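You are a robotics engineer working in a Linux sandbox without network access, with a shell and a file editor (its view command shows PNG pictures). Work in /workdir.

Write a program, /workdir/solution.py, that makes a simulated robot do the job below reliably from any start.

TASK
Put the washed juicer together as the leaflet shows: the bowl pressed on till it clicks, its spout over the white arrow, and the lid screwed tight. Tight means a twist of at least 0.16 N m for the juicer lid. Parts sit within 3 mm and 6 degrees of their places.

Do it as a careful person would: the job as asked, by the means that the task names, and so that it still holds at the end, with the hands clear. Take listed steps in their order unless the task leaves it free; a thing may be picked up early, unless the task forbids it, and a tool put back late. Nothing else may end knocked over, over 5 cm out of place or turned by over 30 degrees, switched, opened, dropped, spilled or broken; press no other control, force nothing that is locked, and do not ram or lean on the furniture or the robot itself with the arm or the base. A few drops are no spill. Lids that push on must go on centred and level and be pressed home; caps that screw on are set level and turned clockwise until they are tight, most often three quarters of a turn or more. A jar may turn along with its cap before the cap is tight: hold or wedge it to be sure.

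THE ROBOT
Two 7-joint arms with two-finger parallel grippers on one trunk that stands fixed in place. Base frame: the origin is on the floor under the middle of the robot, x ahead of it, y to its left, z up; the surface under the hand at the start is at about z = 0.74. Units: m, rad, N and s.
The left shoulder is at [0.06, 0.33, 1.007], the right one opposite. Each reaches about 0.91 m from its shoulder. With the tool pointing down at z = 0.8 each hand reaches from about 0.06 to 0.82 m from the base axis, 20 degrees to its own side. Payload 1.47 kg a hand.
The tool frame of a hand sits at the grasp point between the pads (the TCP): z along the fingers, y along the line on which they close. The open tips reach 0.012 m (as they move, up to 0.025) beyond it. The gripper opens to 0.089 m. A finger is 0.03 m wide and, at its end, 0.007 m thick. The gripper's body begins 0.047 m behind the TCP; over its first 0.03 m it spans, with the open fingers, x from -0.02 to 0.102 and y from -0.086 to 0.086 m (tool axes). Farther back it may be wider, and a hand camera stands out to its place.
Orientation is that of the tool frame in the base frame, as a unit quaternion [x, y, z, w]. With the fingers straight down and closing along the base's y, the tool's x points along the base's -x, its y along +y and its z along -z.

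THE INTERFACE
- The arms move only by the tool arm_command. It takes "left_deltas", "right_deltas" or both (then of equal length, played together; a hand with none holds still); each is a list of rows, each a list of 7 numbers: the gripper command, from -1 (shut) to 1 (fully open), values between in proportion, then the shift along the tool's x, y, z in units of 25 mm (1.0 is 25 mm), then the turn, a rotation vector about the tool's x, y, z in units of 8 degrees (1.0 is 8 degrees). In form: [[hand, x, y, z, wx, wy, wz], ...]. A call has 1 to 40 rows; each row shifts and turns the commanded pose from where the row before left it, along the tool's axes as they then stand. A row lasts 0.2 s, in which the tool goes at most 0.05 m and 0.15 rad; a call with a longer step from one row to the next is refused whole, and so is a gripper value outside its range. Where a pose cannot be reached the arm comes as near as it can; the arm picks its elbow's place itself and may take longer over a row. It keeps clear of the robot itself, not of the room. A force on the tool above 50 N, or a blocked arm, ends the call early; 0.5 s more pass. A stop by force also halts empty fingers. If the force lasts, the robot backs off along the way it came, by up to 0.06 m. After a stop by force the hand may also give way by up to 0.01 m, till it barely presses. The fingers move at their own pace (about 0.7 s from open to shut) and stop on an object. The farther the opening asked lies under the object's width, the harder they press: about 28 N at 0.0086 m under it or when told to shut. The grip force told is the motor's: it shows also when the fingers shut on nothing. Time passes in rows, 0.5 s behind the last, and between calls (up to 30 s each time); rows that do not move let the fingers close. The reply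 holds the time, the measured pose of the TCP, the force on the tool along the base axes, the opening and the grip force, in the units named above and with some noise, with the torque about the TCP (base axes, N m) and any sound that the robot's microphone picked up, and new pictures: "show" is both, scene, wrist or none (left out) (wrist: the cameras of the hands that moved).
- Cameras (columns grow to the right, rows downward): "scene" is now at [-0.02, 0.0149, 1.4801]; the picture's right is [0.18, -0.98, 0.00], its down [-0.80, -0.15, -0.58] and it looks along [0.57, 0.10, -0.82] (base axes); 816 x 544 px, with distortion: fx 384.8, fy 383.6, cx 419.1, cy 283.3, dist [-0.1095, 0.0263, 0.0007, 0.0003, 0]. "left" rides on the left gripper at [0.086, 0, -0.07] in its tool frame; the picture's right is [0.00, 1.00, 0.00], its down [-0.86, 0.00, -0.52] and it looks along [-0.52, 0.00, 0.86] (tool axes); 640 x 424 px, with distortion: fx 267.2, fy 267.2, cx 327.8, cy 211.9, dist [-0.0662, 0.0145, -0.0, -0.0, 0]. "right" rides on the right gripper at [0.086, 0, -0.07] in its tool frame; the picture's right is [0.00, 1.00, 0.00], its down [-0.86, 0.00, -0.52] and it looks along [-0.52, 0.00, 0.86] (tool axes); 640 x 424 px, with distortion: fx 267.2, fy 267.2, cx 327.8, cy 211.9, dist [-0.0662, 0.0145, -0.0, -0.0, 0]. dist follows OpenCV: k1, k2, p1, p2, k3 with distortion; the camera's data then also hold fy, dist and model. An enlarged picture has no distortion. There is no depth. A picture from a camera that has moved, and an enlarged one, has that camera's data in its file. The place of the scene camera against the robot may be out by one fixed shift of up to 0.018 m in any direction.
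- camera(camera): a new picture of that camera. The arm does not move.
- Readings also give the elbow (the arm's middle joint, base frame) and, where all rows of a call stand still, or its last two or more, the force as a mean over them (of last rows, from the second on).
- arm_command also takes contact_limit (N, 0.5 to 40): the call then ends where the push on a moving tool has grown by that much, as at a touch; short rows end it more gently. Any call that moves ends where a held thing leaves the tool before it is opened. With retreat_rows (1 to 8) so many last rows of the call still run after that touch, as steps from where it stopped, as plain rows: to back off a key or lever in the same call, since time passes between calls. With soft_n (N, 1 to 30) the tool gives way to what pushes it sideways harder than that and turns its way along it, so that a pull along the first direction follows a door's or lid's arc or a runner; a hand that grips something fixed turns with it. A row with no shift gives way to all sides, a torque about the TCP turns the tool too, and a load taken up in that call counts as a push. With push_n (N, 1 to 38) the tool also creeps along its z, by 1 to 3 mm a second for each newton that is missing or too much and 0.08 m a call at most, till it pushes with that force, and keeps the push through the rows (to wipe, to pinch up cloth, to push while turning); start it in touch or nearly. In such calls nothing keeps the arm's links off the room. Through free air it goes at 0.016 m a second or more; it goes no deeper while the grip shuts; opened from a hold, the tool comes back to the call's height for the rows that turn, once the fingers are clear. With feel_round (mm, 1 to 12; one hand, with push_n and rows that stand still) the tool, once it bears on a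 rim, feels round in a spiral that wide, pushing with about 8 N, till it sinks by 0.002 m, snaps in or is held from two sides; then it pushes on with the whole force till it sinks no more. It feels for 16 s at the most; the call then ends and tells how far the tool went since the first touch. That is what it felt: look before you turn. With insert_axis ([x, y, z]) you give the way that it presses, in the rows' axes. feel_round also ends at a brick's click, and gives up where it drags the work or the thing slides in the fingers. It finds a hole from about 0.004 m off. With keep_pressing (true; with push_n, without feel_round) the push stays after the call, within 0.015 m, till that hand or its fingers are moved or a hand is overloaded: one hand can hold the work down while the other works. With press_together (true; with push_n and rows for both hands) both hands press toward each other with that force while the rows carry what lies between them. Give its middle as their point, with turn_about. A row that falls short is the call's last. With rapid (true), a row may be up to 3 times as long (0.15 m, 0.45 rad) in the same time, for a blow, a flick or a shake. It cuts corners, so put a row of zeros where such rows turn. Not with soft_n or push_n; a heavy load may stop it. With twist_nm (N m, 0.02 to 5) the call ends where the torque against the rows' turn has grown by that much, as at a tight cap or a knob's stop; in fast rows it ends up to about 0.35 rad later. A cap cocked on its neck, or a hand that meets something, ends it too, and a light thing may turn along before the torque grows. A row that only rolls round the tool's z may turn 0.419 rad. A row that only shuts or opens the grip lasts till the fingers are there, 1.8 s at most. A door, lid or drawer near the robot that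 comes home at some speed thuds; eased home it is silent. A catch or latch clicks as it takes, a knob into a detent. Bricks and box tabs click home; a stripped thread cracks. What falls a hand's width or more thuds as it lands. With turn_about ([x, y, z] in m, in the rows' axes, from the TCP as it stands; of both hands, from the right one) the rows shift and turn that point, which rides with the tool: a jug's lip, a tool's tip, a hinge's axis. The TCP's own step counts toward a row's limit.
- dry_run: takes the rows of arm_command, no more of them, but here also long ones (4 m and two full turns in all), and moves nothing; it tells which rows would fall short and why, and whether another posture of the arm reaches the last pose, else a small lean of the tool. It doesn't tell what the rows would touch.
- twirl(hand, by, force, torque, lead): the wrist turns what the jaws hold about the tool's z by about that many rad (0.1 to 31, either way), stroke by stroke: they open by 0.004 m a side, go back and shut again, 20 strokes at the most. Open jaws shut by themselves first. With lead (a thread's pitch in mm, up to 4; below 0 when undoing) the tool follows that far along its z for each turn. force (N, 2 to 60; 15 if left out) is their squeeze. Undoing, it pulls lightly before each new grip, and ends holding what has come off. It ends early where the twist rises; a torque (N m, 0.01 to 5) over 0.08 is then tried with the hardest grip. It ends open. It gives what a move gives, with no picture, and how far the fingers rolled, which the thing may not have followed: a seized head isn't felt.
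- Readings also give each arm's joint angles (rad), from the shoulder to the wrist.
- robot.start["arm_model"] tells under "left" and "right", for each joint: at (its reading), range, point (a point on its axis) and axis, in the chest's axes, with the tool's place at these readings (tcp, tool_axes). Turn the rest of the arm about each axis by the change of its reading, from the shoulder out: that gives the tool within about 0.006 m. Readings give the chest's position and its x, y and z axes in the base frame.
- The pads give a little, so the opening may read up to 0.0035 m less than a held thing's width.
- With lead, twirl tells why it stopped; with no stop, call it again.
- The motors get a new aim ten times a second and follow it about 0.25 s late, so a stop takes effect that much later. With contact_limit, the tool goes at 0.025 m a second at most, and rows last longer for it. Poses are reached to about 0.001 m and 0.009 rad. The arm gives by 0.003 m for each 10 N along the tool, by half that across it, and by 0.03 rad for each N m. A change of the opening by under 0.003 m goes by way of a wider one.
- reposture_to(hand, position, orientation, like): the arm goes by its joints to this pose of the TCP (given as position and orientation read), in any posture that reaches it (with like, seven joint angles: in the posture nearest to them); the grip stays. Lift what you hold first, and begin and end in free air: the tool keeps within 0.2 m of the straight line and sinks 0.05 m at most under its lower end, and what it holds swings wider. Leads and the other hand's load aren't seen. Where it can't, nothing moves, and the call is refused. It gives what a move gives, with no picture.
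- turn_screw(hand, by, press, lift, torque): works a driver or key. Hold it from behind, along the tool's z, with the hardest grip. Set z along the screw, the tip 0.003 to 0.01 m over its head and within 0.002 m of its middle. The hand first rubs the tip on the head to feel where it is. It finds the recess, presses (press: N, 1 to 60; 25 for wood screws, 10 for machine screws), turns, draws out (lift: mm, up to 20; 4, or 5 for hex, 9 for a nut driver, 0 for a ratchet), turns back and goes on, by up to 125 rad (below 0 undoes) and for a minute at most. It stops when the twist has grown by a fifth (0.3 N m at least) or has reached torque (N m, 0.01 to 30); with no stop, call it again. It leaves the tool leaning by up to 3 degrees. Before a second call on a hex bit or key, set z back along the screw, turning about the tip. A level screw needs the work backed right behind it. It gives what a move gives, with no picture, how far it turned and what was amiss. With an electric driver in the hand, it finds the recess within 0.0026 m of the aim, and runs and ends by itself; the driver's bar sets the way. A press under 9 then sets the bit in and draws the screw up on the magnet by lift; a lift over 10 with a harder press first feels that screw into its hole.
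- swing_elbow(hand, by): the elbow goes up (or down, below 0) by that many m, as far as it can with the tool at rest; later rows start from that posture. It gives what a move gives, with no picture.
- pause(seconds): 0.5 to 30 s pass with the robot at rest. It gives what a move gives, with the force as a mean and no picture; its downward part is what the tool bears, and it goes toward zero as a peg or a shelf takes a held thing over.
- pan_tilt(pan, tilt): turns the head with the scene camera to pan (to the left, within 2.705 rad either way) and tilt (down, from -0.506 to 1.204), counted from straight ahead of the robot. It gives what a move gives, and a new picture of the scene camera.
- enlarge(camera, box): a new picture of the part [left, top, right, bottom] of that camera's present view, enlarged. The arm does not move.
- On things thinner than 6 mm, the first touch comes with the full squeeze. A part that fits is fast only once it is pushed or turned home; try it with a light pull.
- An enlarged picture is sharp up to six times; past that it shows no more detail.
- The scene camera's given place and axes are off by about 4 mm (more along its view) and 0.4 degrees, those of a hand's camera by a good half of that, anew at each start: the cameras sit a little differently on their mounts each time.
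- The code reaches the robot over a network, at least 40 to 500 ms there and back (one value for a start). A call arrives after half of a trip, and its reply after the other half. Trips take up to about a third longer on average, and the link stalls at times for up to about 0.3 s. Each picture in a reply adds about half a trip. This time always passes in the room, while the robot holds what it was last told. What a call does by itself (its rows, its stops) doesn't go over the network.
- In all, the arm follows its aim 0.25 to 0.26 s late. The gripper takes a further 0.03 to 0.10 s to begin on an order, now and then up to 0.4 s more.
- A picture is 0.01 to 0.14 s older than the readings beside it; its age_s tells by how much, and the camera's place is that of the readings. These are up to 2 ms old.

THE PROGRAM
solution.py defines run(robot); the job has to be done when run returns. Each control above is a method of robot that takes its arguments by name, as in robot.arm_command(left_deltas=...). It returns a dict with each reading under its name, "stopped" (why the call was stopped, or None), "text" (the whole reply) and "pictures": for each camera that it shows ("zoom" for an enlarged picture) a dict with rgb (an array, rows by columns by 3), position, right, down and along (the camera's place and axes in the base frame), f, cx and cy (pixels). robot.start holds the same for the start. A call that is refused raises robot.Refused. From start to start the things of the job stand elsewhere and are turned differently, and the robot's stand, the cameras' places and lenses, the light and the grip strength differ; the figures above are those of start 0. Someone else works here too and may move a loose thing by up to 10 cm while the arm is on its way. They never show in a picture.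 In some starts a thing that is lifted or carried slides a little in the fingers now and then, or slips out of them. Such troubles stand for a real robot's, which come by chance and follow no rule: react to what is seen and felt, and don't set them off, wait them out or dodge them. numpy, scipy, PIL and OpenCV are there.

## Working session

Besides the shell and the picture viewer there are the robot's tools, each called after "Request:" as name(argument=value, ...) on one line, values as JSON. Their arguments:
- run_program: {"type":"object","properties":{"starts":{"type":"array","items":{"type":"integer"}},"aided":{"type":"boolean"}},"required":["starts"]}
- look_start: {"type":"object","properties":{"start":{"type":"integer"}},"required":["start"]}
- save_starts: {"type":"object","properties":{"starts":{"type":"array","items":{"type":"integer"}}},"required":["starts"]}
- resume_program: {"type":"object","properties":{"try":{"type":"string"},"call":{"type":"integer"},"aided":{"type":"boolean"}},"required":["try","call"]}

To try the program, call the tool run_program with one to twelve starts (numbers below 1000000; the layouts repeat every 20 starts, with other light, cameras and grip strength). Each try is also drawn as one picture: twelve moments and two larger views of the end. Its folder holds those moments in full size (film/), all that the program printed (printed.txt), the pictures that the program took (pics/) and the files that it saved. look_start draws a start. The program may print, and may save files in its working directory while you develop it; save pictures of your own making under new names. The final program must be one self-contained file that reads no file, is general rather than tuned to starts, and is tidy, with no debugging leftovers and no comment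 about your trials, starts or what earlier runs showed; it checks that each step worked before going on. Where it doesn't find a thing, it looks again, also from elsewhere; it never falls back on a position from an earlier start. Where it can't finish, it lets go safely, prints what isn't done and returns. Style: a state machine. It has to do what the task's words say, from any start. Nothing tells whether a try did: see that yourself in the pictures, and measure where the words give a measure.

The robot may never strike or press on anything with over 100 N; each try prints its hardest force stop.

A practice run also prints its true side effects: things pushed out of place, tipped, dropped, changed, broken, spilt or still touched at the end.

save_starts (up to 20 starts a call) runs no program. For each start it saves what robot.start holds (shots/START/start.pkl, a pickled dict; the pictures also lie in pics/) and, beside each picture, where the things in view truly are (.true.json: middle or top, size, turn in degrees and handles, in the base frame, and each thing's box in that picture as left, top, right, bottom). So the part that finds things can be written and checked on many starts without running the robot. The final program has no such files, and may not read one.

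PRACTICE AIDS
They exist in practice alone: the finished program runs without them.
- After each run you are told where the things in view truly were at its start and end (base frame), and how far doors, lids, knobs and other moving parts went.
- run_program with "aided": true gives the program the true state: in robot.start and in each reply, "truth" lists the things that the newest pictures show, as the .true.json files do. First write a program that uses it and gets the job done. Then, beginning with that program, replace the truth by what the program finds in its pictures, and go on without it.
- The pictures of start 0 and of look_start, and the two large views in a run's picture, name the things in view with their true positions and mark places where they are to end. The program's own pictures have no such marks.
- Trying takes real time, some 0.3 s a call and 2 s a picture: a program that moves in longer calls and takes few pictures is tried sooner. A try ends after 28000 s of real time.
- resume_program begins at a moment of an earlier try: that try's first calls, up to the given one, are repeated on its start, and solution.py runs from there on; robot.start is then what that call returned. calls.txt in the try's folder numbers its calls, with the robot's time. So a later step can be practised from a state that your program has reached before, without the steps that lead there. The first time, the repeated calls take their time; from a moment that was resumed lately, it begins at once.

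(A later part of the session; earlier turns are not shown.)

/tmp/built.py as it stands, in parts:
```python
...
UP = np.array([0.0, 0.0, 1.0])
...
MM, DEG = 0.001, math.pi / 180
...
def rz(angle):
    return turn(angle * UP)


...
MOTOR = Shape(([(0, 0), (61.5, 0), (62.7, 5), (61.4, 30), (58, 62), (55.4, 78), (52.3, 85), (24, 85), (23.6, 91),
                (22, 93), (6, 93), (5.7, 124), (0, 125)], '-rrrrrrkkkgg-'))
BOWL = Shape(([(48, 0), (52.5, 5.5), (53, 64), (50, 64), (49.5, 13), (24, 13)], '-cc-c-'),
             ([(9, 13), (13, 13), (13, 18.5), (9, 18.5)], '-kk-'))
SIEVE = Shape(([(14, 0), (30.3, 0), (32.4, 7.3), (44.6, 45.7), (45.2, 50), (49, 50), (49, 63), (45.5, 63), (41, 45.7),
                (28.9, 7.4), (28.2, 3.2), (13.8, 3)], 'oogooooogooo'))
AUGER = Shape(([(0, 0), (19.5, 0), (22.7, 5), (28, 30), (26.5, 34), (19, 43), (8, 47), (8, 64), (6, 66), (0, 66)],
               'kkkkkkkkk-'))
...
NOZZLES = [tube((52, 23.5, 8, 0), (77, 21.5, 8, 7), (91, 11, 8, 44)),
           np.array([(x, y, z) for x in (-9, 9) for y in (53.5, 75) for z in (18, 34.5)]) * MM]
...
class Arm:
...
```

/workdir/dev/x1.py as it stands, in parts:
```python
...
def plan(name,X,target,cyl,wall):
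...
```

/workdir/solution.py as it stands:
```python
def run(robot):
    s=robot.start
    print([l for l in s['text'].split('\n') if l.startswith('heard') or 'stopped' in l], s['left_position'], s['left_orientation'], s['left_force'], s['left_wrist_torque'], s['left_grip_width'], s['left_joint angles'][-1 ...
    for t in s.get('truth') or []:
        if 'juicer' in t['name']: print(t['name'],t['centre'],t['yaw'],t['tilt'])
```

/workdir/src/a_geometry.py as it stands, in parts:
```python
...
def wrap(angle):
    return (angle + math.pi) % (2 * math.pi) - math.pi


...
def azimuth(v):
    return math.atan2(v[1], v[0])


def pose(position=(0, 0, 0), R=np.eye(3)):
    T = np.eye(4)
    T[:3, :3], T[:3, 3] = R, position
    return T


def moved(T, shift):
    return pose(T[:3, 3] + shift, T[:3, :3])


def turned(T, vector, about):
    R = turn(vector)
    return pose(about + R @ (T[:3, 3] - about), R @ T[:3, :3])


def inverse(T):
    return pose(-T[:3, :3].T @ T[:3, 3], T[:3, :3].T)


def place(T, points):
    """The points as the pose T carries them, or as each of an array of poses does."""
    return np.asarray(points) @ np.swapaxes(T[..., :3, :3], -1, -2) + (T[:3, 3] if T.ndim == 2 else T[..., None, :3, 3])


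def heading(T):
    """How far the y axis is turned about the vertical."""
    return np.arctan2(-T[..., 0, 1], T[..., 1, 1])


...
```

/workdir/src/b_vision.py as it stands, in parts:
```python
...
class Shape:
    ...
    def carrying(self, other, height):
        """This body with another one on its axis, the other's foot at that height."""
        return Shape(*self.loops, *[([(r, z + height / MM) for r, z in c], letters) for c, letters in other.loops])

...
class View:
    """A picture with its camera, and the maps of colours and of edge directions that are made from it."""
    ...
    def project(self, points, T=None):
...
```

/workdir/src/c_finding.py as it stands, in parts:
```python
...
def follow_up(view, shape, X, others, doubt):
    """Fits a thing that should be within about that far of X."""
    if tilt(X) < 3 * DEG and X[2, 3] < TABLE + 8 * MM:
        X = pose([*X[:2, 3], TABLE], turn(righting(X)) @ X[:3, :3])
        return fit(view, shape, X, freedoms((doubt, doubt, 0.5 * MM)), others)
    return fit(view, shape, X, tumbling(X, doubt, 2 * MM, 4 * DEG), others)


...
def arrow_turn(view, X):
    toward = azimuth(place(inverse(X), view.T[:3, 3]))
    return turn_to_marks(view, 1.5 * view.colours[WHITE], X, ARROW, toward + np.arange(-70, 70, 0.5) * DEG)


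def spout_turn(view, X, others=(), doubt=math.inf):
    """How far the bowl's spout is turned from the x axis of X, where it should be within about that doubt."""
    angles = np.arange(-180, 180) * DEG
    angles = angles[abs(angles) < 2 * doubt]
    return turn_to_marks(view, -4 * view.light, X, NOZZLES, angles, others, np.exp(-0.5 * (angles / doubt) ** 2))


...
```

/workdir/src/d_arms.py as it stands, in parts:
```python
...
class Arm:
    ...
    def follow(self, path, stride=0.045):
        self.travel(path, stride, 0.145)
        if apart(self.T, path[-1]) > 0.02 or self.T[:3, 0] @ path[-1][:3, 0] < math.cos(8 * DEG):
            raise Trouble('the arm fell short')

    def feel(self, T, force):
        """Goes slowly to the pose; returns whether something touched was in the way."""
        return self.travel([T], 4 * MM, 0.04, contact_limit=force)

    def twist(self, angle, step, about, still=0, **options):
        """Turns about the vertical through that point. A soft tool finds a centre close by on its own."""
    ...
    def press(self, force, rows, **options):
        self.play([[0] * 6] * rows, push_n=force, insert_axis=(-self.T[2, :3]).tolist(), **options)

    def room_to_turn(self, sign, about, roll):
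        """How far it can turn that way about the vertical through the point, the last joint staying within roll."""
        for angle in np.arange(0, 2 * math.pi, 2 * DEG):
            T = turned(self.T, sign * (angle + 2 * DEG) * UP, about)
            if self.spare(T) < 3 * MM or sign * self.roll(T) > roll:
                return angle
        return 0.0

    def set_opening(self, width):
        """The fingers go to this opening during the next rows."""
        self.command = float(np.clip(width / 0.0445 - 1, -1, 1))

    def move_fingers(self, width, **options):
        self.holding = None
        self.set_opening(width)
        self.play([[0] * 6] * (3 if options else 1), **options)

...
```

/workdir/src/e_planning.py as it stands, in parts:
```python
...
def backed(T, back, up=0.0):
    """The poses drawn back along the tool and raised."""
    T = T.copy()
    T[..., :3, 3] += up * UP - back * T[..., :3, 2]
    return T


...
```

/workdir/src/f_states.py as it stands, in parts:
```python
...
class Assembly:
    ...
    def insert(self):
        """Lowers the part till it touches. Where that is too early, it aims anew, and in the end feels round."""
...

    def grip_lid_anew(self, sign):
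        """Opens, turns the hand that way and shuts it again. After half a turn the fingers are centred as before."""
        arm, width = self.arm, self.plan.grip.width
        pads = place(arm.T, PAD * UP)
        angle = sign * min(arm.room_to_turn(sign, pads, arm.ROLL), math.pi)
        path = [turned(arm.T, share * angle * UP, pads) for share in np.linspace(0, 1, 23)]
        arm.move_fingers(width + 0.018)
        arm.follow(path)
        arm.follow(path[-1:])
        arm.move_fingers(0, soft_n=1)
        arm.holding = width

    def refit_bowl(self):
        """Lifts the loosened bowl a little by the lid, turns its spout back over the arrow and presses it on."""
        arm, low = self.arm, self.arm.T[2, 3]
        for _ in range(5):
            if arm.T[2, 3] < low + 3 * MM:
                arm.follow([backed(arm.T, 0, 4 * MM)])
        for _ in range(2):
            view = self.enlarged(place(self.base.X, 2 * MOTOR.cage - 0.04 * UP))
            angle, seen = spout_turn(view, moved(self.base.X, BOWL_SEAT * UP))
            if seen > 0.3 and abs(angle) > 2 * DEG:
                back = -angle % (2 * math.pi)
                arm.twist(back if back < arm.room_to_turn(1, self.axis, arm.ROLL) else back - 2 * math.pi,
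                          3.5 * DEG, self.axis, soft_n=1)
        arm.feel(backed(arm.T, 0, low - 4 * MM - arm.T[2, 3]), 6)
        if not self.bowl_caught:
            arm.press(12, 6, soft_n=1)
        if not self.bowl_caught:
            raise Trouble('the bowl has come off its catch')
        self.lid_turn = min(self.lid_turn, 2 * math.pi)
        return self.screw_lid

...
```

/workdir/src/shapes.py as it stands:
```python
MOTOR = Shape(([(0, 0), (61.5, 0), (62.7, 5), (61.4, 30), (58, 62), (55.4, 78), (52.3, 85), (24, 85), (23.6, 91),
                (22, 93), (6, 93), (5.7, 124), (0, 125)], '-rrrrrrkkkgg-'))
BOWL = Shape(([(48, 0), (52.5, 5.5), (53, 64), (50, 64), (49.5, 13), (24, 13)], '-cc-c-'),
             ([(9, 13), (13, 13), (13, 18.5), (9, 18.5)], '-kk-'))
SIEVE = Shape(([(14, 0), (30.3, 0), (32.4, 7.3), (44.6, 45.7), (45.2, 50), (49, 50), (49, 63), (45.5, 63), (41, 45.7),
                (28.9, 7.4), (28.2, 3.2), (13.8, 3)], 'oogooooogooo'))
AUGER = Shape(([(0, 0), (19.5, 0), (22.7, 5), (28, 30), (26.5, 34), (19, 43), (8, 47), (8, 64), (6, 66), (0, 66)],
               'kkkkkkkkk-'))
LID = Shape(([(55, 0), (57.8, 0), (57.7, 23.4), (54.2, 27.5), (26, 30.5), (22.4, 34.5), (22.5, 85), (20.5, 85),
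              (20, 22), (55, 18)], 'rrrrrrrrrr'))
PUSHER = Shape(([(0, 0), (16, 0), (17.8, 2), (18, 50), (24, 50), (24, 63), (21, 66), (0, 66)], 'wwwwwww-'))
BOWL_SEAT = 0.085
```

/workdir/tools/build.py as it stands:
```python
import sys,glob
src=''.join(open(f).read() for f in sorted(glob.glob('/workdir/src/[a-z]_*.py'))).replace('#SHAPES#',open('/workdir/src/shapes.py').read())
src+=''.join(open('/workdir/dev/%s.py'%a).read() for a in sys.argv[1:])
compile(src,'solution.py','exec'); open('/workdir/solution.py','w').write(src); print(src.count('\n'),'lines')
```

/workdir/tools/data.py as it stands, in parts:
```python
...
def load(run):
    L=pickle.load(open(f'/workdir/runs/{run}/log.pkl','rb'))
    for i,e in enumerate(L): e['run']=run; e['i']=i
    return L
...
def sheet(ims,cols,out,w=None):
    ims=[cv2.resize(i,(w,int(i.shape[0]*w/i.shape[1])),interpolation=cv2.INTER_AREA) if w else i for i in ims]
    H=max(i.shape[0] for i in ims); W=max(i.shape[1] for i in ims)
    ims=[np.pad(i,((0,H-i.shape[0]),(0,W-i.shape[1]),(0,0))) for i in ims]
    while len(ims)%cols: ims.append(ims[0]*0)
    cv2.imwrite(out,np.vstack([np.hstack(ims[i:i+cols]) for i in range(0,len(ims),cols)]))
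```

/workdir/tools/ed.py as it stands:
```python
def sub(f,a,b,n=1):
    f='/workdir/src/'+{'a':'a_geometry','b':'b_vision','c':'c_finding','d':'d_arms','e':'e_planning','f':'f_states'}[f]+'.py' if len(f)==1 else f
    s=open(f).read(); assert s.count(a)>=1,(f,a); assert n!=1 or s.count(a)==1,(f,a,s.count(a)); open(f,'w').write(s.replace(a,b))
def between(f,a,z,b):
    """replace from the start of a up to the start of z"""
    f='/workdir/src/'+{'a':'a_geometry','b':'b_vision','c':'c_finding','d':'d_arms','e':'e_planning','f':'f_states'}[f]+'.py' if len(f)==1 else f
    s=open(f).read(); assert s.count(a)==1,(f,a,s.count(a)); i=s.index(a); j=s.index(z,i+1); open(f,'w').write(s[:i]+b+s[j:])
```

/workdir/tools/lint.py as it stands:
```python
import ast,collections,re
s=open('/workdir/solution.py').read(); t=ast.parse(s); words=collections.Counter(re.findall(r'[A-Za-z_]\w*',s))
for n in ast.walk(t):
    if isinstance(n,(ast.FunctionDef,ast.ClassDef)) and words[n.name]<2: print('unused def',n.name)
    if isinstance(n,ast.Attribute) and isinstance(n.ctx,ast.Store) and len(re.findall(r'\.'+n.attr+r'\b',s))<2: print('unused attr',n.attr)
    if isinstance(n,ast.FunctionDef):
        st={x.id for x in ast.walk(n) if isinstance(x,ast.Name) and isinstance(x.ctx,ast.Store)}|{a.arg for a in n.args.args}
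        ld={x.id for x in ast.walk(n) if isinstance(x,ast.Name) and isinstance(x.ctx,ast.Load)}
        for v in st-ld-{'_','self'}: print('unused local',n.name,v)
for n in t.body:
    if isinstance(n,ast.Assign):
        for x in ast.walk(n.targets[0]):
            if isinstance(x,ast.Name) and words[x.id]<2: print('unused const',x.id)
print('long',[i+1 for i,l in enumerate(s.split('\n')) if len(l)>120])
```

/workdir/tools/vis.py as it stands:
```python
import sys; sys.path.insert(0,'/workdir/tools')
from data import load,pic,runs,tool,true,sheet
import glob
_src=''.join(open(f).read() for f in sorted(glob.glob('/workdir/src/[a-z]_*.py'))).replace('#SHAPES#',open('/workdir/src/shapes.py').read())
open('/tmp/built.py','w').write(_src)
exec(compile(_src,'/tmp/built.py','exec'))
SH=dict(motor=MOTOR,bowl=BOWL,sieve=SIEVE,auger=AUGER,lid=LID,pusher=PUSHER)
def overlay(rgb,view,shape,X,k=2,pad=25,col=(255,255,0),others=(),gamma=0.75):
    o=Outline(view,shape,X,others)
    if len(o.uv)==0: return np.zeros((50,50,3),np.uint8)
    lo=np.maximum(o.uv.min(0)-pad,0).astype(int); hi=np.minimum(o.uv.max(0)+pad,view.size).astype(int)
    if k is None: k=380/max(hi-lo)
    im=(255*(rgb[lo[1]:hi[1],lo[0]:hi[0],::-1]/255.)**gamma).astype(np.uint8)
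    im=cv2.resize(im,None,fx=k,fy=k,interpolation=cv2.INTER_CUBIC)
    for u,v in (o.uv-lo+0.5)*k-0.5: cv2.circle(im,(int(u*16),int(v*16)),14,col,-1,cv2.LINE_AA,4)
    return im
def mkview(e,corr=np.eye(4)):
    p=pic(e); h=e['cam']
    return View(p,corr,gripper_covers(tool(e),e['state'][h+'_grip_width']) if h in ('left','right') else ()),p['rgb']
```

```bash
cd /workdir; cat > dev/exp_close.py <<'E'

def run(robot):
    sounds=['snap']
    st=dict(robot.start); st['pictures']=robot.camera(camera='left')['pictures']
    class R:
        start=st; Refused=robot.Refused
        def __getattr__(s,k): return getattr(robot,k)
    arm=Arm(R(),'left',sounds); arm.set_opening(0.063)
    home=pose((0.670,0.075,arm.T[2,3]),arm.T[:3,:3]); w=0.045
    modes={'direct':(0,),'two':(w+0.0005,0),'three':(w+0.004,w+0.0005,0)}
    for name,stages in modes.items():
        out=[]
        for d in (0.5,-0.5,1,-1,1.5,-1.5,2,-2,3,-3):
            T=moved(home,d*MM*home[:3,1]); arm.follow([T]); arm.follow([T]); real=(arm.T[:3,3]-home[:3,3])@home[:3,1]*1e3
            n=len(sounds)
            for o in stages: arm.move_fingers(o,soft_n=1)
            end=(arm.T[:3,3]-home[:3,3])@home[:3,1]*1e3
            out.append('%.1f>%.1f z%.1f%s'%(real,end,(arm.T[2,3]-home[2,3])*1e3,' POP' if 'pop' in sounds[n:] else ''))
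            if sounds[-1]!='snap':
                low=arm.T[2,3]
                for _ in range(5):
                    if arm.T[2,3]<low+3*MM: arm.follow([backed(arm.T,0,4*MM)])
                arm.feel(backed(arm.T,0,low-4*MM-arm.T[2,3]),6)
                if sounds[-1]!='snap': arm.press(12,6,soft_n=1)
                if sounds[-1]!='snap': out.append('NOT REFIT')
            arm.move_fingers(0.063)
        print(name,' | '.join(out))
E
python3 tools/build.py exp_close
cat > /tmp/rf.py <<'E'
import sys,json; sys.path.insert(0,'/workdir/tools')
from vis import *
st=MOTOR.carrying(BOWL,.085).carrying(SIEVE,.099).carrying(AUGER,.1045)
ims=[]
for n,tr in (('165',-7),('167',-3)):
    p=json.load(open('/workdir/runs/037_start101/pics/%s_zoom.json'%n)); p['rgb']=cv2.imread('/workdir/runs/037_start101/pics/%s_zoom.png'%n)[...,::-1].copy()
    e=[e for e in load('038_start101') if e['tag']=='survey'][-1]
    v=View(p); v.T=moved(v.T,e['shift']); X=e['X']['motor']
    print(n,tr,'plain',np.degrees(spout_turn(v,moved(X,.085*UP))[0]).round(1),spout_turn(v,moved(X,.085*UP))[1], 'arrow',np.degrees(arrow_turn(v,X)[0]).round(1))
    m=follow_up(v,MOTOR,X,[(BOWL,moved(X,.088*UP))],3*MM); Y=m.X
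    print('  fitted',(Y[:3,3]-X[:3,3])*1e3,m.edges,[np.degrees(spout_turn(v,moved(Y,h*UP))[0]).round(1) for h in (.085,.088)],np.degrees(azimuth(Y[:3,0])),'arrow',np.degrees(arrow_turn(v,Y)[0]).round(1),arrow_turn(v,Y)[1])
    im=p['rgb'][...,::-1].copy()
    for N in NOZZLES: cv2.polylines(im,[cv2.convexHull(v.project(place(moved(Y,.088*UP)@pose(R=rz(tr*DEG)),N)).astype(np.int32))],True,(0,255,255),1)
    ims.append(im)
sheet(ims,2,'/tmp/a.png',600)
E
python3 /tmp/rf.py
```

```text
1605 lines
165 -7 plain -4.2 0.45044926926493645 arrow -0.2
  fitted [0.01923572 0.5093976  0.09464026] 0.335623551126125 [np.float64(-4.3), np.float64(-6.3)] 179.91839807063263 arrow 0.3 0.7156365811824799
167 -3 plain -1.6 0.6093798875808716 arrow -0.2
  fitted [-0.34677486  0.48249756  0.04448919] 0.34554000640718846 [np.float64(-1.2), np.float64(-2.2)] 179.91839807063263 arrow 0.3 0.6118733435869217
```

Request:
resume_program(try="037_start101", call=131)

```text
start 101: the program ran to its end; ended at 406 s after 151 calls; force stops 0; side effects: none; picture: runs/043_start101/film.png
truly, at the start (base frame, m): juicer sieve middle [0.784, -0.091, 0.771], turned 125.0 degrees; juicer auger middle [0.531, -0.04, 0.773], turned 116.0 degrees; juicer pusher middle [0.496, 0.079, 0.773], turned -125.0 degrees; juicer bowl middle [0.732, 0.302, 0.772], turned -86.0 degrees; juicer lid middle [0.551, 0.251, 0.782], turned 72.0 degrees
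truly, at the end (base frame, m): juicer sieve middle [0.67, 0.074, 0.87], turned 142.0 degrees; juicer pusher middle [0.496, 0.079, 0.773], turned -125.0 degrees; juicer bowl middle [0.649, 0.064, 0.857], turned -90.0 degrees; juicer lid middle [0.67, 0.075, 0.922], turned 101.0 degrees; juicer motor middle [0.67, 0.075, 0.802], turned -90.0 degrees; juicer leaflet middle [1.005, 0.071, 0.873], turned -87.0 degrees; filter seal middle [0.63, -0.715, 0.76], turned 90.0 degrees; pink bottle hood middle [0.655, 0.465, 0.762], turned 90.0 degrees; yellow bottle hood middle [0.745, 0.465, 0.762], turned 90.0 degrees; filter seal middle [0.63, -0.79, 0.76], turned 90.0 degrees; blue bottle hood middle [0.565, 0.465, 0.762], turned 90.0 degrees; mineral cartridge middle [0.705, -0.575, 0.785], turned 90.0 degrees; seal board middle [0.63, -0.79, 0.749], turned -90.0 degrees
direct 0.4>-0.2 z0.0 | -0.1>-0.1 z0.2 | 0.5>-0.3 z-0.7 | -1.2>-0.4 z0.2 | 1.4>-0.1 z0.4 | -1.5>-0.3 z0.6 | 2.0>-0.4 z0.1 | -2.0>-0.4 z0.7 | 2.6>-0.2 z0.2 | -2.7>-0.4 z0.5
two 0.4>-0.1 z-0.4 | -0.1>-0.2 z-0.4 | 1.0>-0.2 z0.3 | -0.7>-0.6 z0.3 | 1.4>-0.2 z0.6 | -1.4>-0.1 z1.0 | 2.1>-0.0 z0.5 | -2.0>-0.2 z1.5 | 4.0>0.0 z0.8 | -3.0>-0.1 z0.7
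three 0.1>-0.1 z0.0 | -0.3>-0.2 z-0.2 | 1.1>-0.2 z-0.2 | -0.7>-0.2 z0.1 | 1.1>-0.0 z0.1 | -1.7>-0.2 z0.3 | 2.4>-0.1 z-0.2 | -2.0>-0.2 z0.3 | 3.4>0.0 z0.6 | -3.2>-0.3 z1.1
```

View /tmp/a.png

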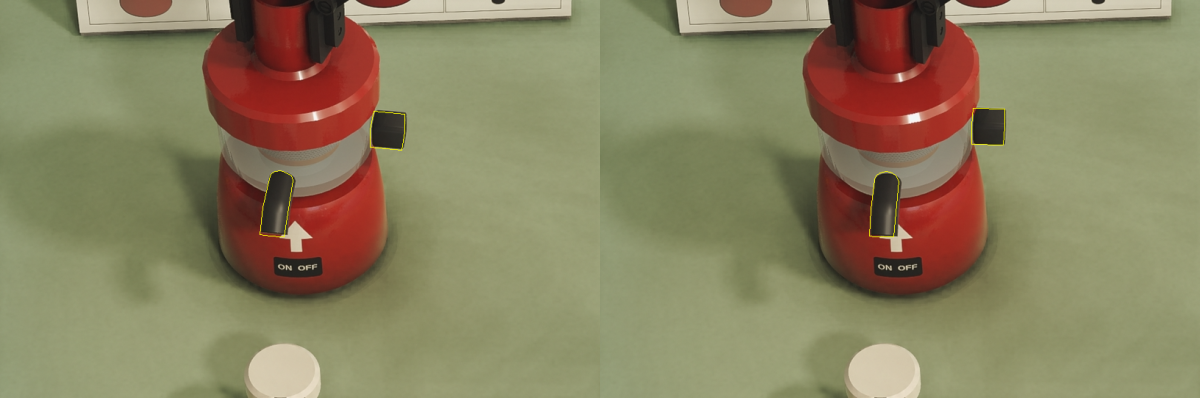

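```bash
cd /workdir; cat > solution.py <<'E'
def show(s):
    print(s['time'],[l for l in s['text'].split('\n') if l.startswith('heard') or 'stopped' in l], s['left_position'], s['left_orientation'], s['left_force'], s['left_wrist_torque'], s['left_grip_width'],s['left_gripper_force'])
def run(robot):
    show(robot.start)
    r=robot.arm_command(left_deltas=[[-1.0,0,0,0,0,0,0]]*3,soft_n=1); show(r); print(r['text'][:900])
E
```

```text
(no output)
```

Request:
resume_program(try="037_start101", call=132)

```text
start 101: the program ran to its end; ended at 246 s after 1 calls; force stops 0; side effects: jc lid is still touched; picture: runs/044_start101/film.png
truly, at the start (base frame, m): juicer sieve middle [0.784, -0.091, 0.771], turned 125.0 degrees; juicer auger middle [0.531, -0.04, 0.773], turned 116.0 degrees; juicer pusher middle [0.496, 0.079, 0.773], turned -125.0 degrees; juicer bowl middle [0.732, 0.302, 0.772], turned -86.0 degrees; juicer lid middle [0.551, 0.251, 0.782], turned 72.0 degrees
truly, at the end (base frame, m): juicer sieve middle [0.67, 0.074, 0.869], turned 142.0 degrees; juicer pusher middle [0.496, 0.079, 0.773], turned -125.0 degrees; juicer bowl middle [0.648, 0.064, 0.857], turned -90.0 degrees; juicer lid middle [0.67, 0.075, 0.922], turned 113.0 degrees; juicer motor middle [0.67, 0.075, 0.802], turned -90.0 degrees; juicer leaflet middle [1.005, 0.071, 0.873], turned -87.0 degrees; filter seal middle [0.63, -0.715, 0.76], turned 90.0 degrees; pink bottle hood middle [0.655, 0.465, 0.762], turned 90.0 degrees; yellow bottle hood middle [0.745, 0.465, 0.762], turned 90.0 degrees; filter seal middle [0.63, -0.79, 0.76], turned 90.0 degrees; blue bottle hood middle [0.565, 0.465, 0.762], turned 90.0 degrees; mineral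 cartridge middle [0.705, -0.575, 0.785], turned 90.0 degrees; seal board middle [0.63, -0.79, 0.749], turned -90.0 degrees
244.5 [] [0.6689, 0.0755, 0.9468] [0.975, 0.222, 0.005, 0.001] [-0.4, -0.1, 1.5] [0.03, 0.01, -0.03] 0.0633 0.0
245.9 ['heard: pop'] [0.669, 0.0751, 0.947] [0.975, 0.222, 0.005, 0.001] [-0.4, -0.7, -0.5] [0.02, 0.02, -0.02] 0.0448 27.7
time: 245.9
left_position: [0.669, 0.0751, 0.947]
left_orientation: [0.975, 0.222, 0.005, 0.001]
left_force: [-0.4, -0.7, -0.5]
left_mean force: [-0.09, -0.66, 0.04]
left_wrist_torque: [0.02, 0.02, -0.02]
left_grip_width: 0.0448
left_gripper_force: 27.7
left_joint angles: [0.297, 0.717, 0.173, 1.086, -0.12, 1.339, 0.901]
left_elbow: [0.2764, 0.2534, 1.1943]
right_position: [0.36, -0.6197, 1.0603]
right_orientation: [0.926, -0.377, -0.001, 0.002]
right_force: [-0.6, 0.5, 1.0]
right_mean force: [0.26, 0.15, -0.25]
right_wrist_torque: [0.02, 0.0, -0.02]
right_grip_width: 0.0228
right_gripper_force: 0.0
right_joint angles: [-0.777, -0.211, 0.009, 1.997, -0.002, 1.356, 0.007]
right_elbow: [0.0535, -0.3211, 1.2991]
left joints allow a turn about the tool's z of: [4.189, -2.269]
chest position: [0.0, 0.0, 1.007]
chest axes: [[1.0, 0.0, 0.0], [0.0, 1.0, 0.0], [0.0, 0.0, 1.0]]
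head pan, tilt: [0.
```

```bash
cd /workdir; cat > dev/exp_close.py <<'E'

def run(robot):
    sounds=['snap']
    st=dict(robot.start); st['pictures']=robot.camera(camera='left')['pictures']
    class R:
        start=st; Refused=robot.Refused
        def __getattr__(s,k): return getattr(robot,k)
    arm=Arm(R(),'left',sounds); arm.set_opening(0.063)
    home=pose((0.670,0.075,arm.T[2,3]),rz(heading(arm.T))@DOWN); w=0.045; rng=np.random.default_rng(1)
    modes={'three':(w+0.004,w+0.0005,0),'direct':(0,),'two':(w+0.0005,0)}; N={k:0 for k in modes}
    for i in range(60):
        d=rng.normal(0,1.1,3)*MM; t=np.r_[rng.normal(0,0.5*DEG,2),rng.uniform(-.5,.5)]
        for name,stages in modes.items():
            if i or name!='three':
                T=turned(moved(home,d),t,home[:3,3]+d); arm.follow([T])
            rel=np.round(place(inverse(arm.T),[0.670,0.075,arm.T[2,3]-PAD])[:2]*1e3,1); lean=np.round(arm.T[2,:2]/DEG,1); z=arm.T[2,3]
            n=len(sounds); k=None
            for j,o in enumerate(stages):
                arm.move_fingers(o,soft_n=1)
                if k is None and 'pop' in sounds[n:]: k=j
            if k is not None:
                N[name]+=1; print(i,name,'POP stage',k,rel,lean,'%.4f'%z,'%.0f'%(heading(arm.T)/DEG))
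            if sounds[-1]!='snap':
                low=arm.T[2,3]
                for _ in range(5):
                    if arm.T[2,3]<low+3*MM: arm.follow([backed(arm.T,0,4*MM)])
                arm.feel(backed(arm.T,0,low-4*MM-arm.T[2,3]),6)
                if sounds[-1]!='snap': arm.press(12,6,soft_n=1)
                if sounds[-1]!='snap': print('NOT REFIT',N); return
            arm.move_fingers(0.063)
    print(N)
E
python3 tools/build.py exp_close
```

```text
1609 lines
```

Request:
resume_program(try="037_start101", call=132)

```text
start 101: the program ran to its end; ended at 1103 s after 729 calls; force stops 0; side effects: none; picture: runs/045_start101/film.png
truly, at the start (base frame, m): juicer sieve middle [0.784, -0.091, 0.771], turned 125.0 degrees; juicer auger middle [0.531, -0.04, 0.773], turned 116.0 degrees; juicer pusher middle [0.496, 0.079, 0.773], turned -125.0 degrees; juicer bowl middle [0.732, 0.302, 0.772], turned -86.0 degrees; juicer lid middle [0.551, 0.251, 0.782], turned 72.0 degrees
truly, at the end (base frame, m): juicer sieve middle [0.67, 0.074, 0.87], turned 142.0 degrees; juicer pusher middle [0.496, 0.079, 0.773], turned -125.0 degrees; juicer bowl middle [0.649, 0.064, 0.857], turned -90.0 degrees; juicer lid middle [0.67, 0.075, 0.922], turned 102.0 degrees; juicer motor middle [0.67, 0.075, 0.802], turned -90.0 degrees; juicer leaflet middle [1.005, 0.071, 0.873], turned -87.0 degrees; filter seal middle [0.63, -0.715, 0.76], turned 90.0 degrees; yellow bottle hood middle [0.745, 0.465, 0.762], turned 90.0 degrees; filter seal middle [0.63, -0.79, 0.76], turned 90.0 degrees; blue bottle hood middle [0.565, 0.465, 0.762], turned 90.0 degrees; mineral cartridge middle [0.705, -0.575, 0.785], turned 90.0 degrees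; seal board middle [0.63, -0.79, 0.749], turned -90.0 degrees
30 direct POP stage 0 [-1.7 -0.7] [-1.3 -0.5] 0.9471 -134
40 direct POP stage 0 [0.2 0.9] [0.5 0.4] 0.9469 -141
59 direct POP stage 0 [-1.7  0.8] [0.6 0.1] 0.9463 -130
{'three': 0, 'direct': 3, 'two': 0}
```

```bash
cd /workdir; cat > /tmp/e7.py <<'E'
import sys; sys.path.insert(0,'/workdir/tools')
from ed import *
between('f','    def grip_lid_anew(','    def refit_bowl(','''    def grip_lid_anew(self, sign):
        """Opens, turns the hand that way and shuts it again, in stages, since a knock can free the bowl's catch."""
        arm, width = self.arm, self.arm.width
        pads = place(arm.T, PAD * UP)
        angle = sign * min(arm.room_to_turn(sign, pads, arm.ROLL), math.pi)
        path = [turned(arm.T, share * angle * UP, pads) for share in np.linspace(0, 1, 23)]
        arm.move_fingers(width + 0.018)
        arm.follow(path)
        arm.follow(path[-1:])
        for opening in (width + 4.2 * MM, width + 0.7 * MM, 0):
            arm.move_fingers(opening, soft_n=1)
        arm.holding = self.plan.grip.width

''')
sub('f','''            angle, seen = spout_turn(view, moved(self.base.X, BOWL_SEAT * UP))
            if seen > 0.3 and abs(angle) > 2 * DEG:
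''','''            angle, seen = max((spout_turn(view, moved(self.base.X, (BOWL_SEAT + lift * MM) * UP)) for lift in range(7)),
                              key=lambda found: found[1])
            if seen > 0.3 and abs(angle) > 1.5 * DEG:
''')
E
python3 /tmp/e7.py
cat >> /tmp/rf.py <<'E'
for n in ('165','167'):
    p=json.load(open('/workdir/runs/037_start101/pics/%s_zoom.json'%n)); p['rgb']=cv2.imread('/workdir/runs/037_start101/pics/%s_zoom.png'%n)[...,::-1].copy()
    v=View(p); v.T=moved(v.T,e['shift'])
    print([('%.1f'%np.degrees(a),'%.2f'%s) for a,s in (spout_turn(v,moved(X,(.085+l*MM)*UP)) for l in range(7))])
E
python3 /tmp/rf.py | tail -2
cat > dev/exp_tight.py <<'E'

def run(robot):
    sounds=['snap']
    side='left' if robot.start['left_position'][2]<robot.start['right_position'][2] else 'right'
    st=dict(robot.start); st['pictures']=robot.camera(camera=side)['pictures']
    class R:
        start=st; Refused=robot.Refused
        def __getattr__(s,k): return getattr(robot,k)
    arm=Arm(R(),side,sounds); arm.set_opening(0.063)
    axis=np.array([0.670,0.075,0.74]); home=pose((0.670,0.075,0.946),rz(heading(arm.T))@DOWN); w=0.045
    arm.follow([pose((0.670,0.075,arm.T[2,3]),home[:3,:3])]); arm.follow([home],0.01); arm.follow([home])
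    for o in (w+0.004,w+0.0005,0): arm.move_fingers(o,soft_n=1)
    h0=heading(arm.T)
    def go(sign,n):
        out=[]
        for _ in range(n):
            arm.twist(sign*0.7*DEG,DEG,axis,still=3); out.append('%.1f:%.2f'%(wrap(heading(arm.T)-h0)/DEG,arm.torque[2]+np.cross(arm.T[:3,3]-axis,arm.force)[2]))
        print(' '.join(out))
    go(1,22); go(-1,30); print(sounds)
E
python3 tools/build.py exp_tight
```

```text
[('-4.2', '0.45'), ('-4.9', '0.48'), ('-5.7', '0.58'), ('-6.4', '0.78'), ('-6.5', '0.83'), ('-6.8', '0.86'), ('-7.0', '0.79')]
[('-1.6', '0.61'), ('-2.1', '0.68'), ('-2.6', '0.87'), ('-2.7', '0.96'), ('-2.7', '0.89'), ('-3.2', '0.80'), ('-5.0', '0.55')]
1599 lines
```

Request:
resume_program(try="037_start101", call=148)

```text
start 101: the program ran to its end; ended at 344 s after 59 calls; force stops 0; side effects: jc lid is still touched; picture: runs/046_start101/film.png
truly, at the start (base frame, m): juicer sieve middle [0.784, -0.091, 0.771], turned 125.0 degrees; juicer auger middle [0.531, -0.04, 0.773], turned 116.0 degrees; juicer pusher middle [0.496, 0.079, 0.773], turned -125.0 degrees; juicer bowl middle [0.732, 0.302, 0.772], turned -86.0 degrees; juicer lid middle [0.551, 0.251, 0.782], turned 72.0 degrees
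truly, at the end (base frame, m): juicer sieve middle [0.67, 0.074, 0.87], turned 139.0 degrees; juicer pusher middle [0.496, 0.079, 0.773], turned -125.0 degrees; juicer bowl middle [0.648, 0.065, 0.857], turned -93.0 degrees; juicer lid middle [0.67, 0.075, 0.922], turned 56.0 degrees; juicer motor middle [0.67, 0.075, 0.802], turned -90.0 degrees; juicer leaflet middle [1.005, 0.071, 0.873], turned -87.0 degrees; filter seal middle [0.63, -0.715, 0.76], turned 90.0 degrees; pink bottle hood middle [0.655, 0.465, 0.762], turned 90.0 degrees; yellow bottle hood middle [0.745, 0.465, 0.762], turned 90.0 degrees; filter seal middle [0.63, -0.79, 0.76], turned 90.0 degrees; blue bottle hood middle [0.565, 0.465, 0.762], turned 90.0 degrees; mineral cartridge middle [0.705, -0.575, 0.785], turned 90.0 degrees; seal board middle [0.63, -0.79, 0.749], turned -90.0 degrees
0.0:-0.26 0.6:-0.24 1.2:-0.30 2.0:-0.28 2.7:-0.26 3.5:-0.21 4.3:-0.22 4.9:-0.23 5.5:-0.23 6.3:-0.23 7.0:-0.21 7.7:-0.19 8.4:-0.21 9.0:-0.21 9.8:-0.16 10.6:-0.13 11.4:-0.16 11.9:-0.14 12.7:-0.17 13.5:-0.08 14.3:-0.10 14.6:-0.16
14.6:0.03 13.8:0.13 13.0:0.14 12.7:0.14 12.0:0.13 11.2:0.10 10.4:0.16 9.7:0.20 9.1:0.19 8.5:0.18 7.7:0.20 7.1:0.18 6.4:0.19 5.7:0.18 5.1:0.26 4.6:0.27 3.5:0.26 2.9:0.23 2.3:0.28 1.4:0.22 0.8:0.27 0.3:0.26 -0.5:0.30 -1.1:0.29 -2.0:0.28 -2.6:0.24 -3.3:0.34 -3.8:0.33 -4.8:0.28 -5.2:0.28
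['snap']
```

```bash
cd /workdir && python3 tools/build.py && python3 tools/lint.py; wc -l solution.py; diff solution.py dev/good_037.py
```

```text
1580 lines
long []
1580 solution.py
1474,1475c1474,1475
<         """Opens, turns the hand that way and shuts it again, in stages, since a knock can free the bowl's catch."""
<         arm, width = self.arm, self.arm.width
---
>         """Opens, turns the hand that way and shuts it again. After half a turn the fingers are centred as before."""
>         arm, width = self.arm, self.plan.grip.width
1482,1484c1482,1483
<         for opening in (width + 4.2 * MM, width + 0.7 * MM, 0):
<             arm.move_fingers(opening, soft_n=1)
<         arm.holding = self.plan.grip.width
---
>         arm.move_fingers(0, soft_n=1)
>         arm.holding = width
1494,1496c1493,1494
<             angle, seen = max((spout_turn(view, moved(self.base.X, (BOWL_SEAT + lift * MM) * UP)) for lift in range(7)),
<                               key=lambda found: found[1])
<             if seen > 0.3 and abs(angle) > 1.5 * DEG:
---
>             angle, seen = spout_turn(view, moved(self.base.X, BOWL_SEAT * UP))
>             if seen > 0.3 and abs(angle) > 2 * DEG:
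```

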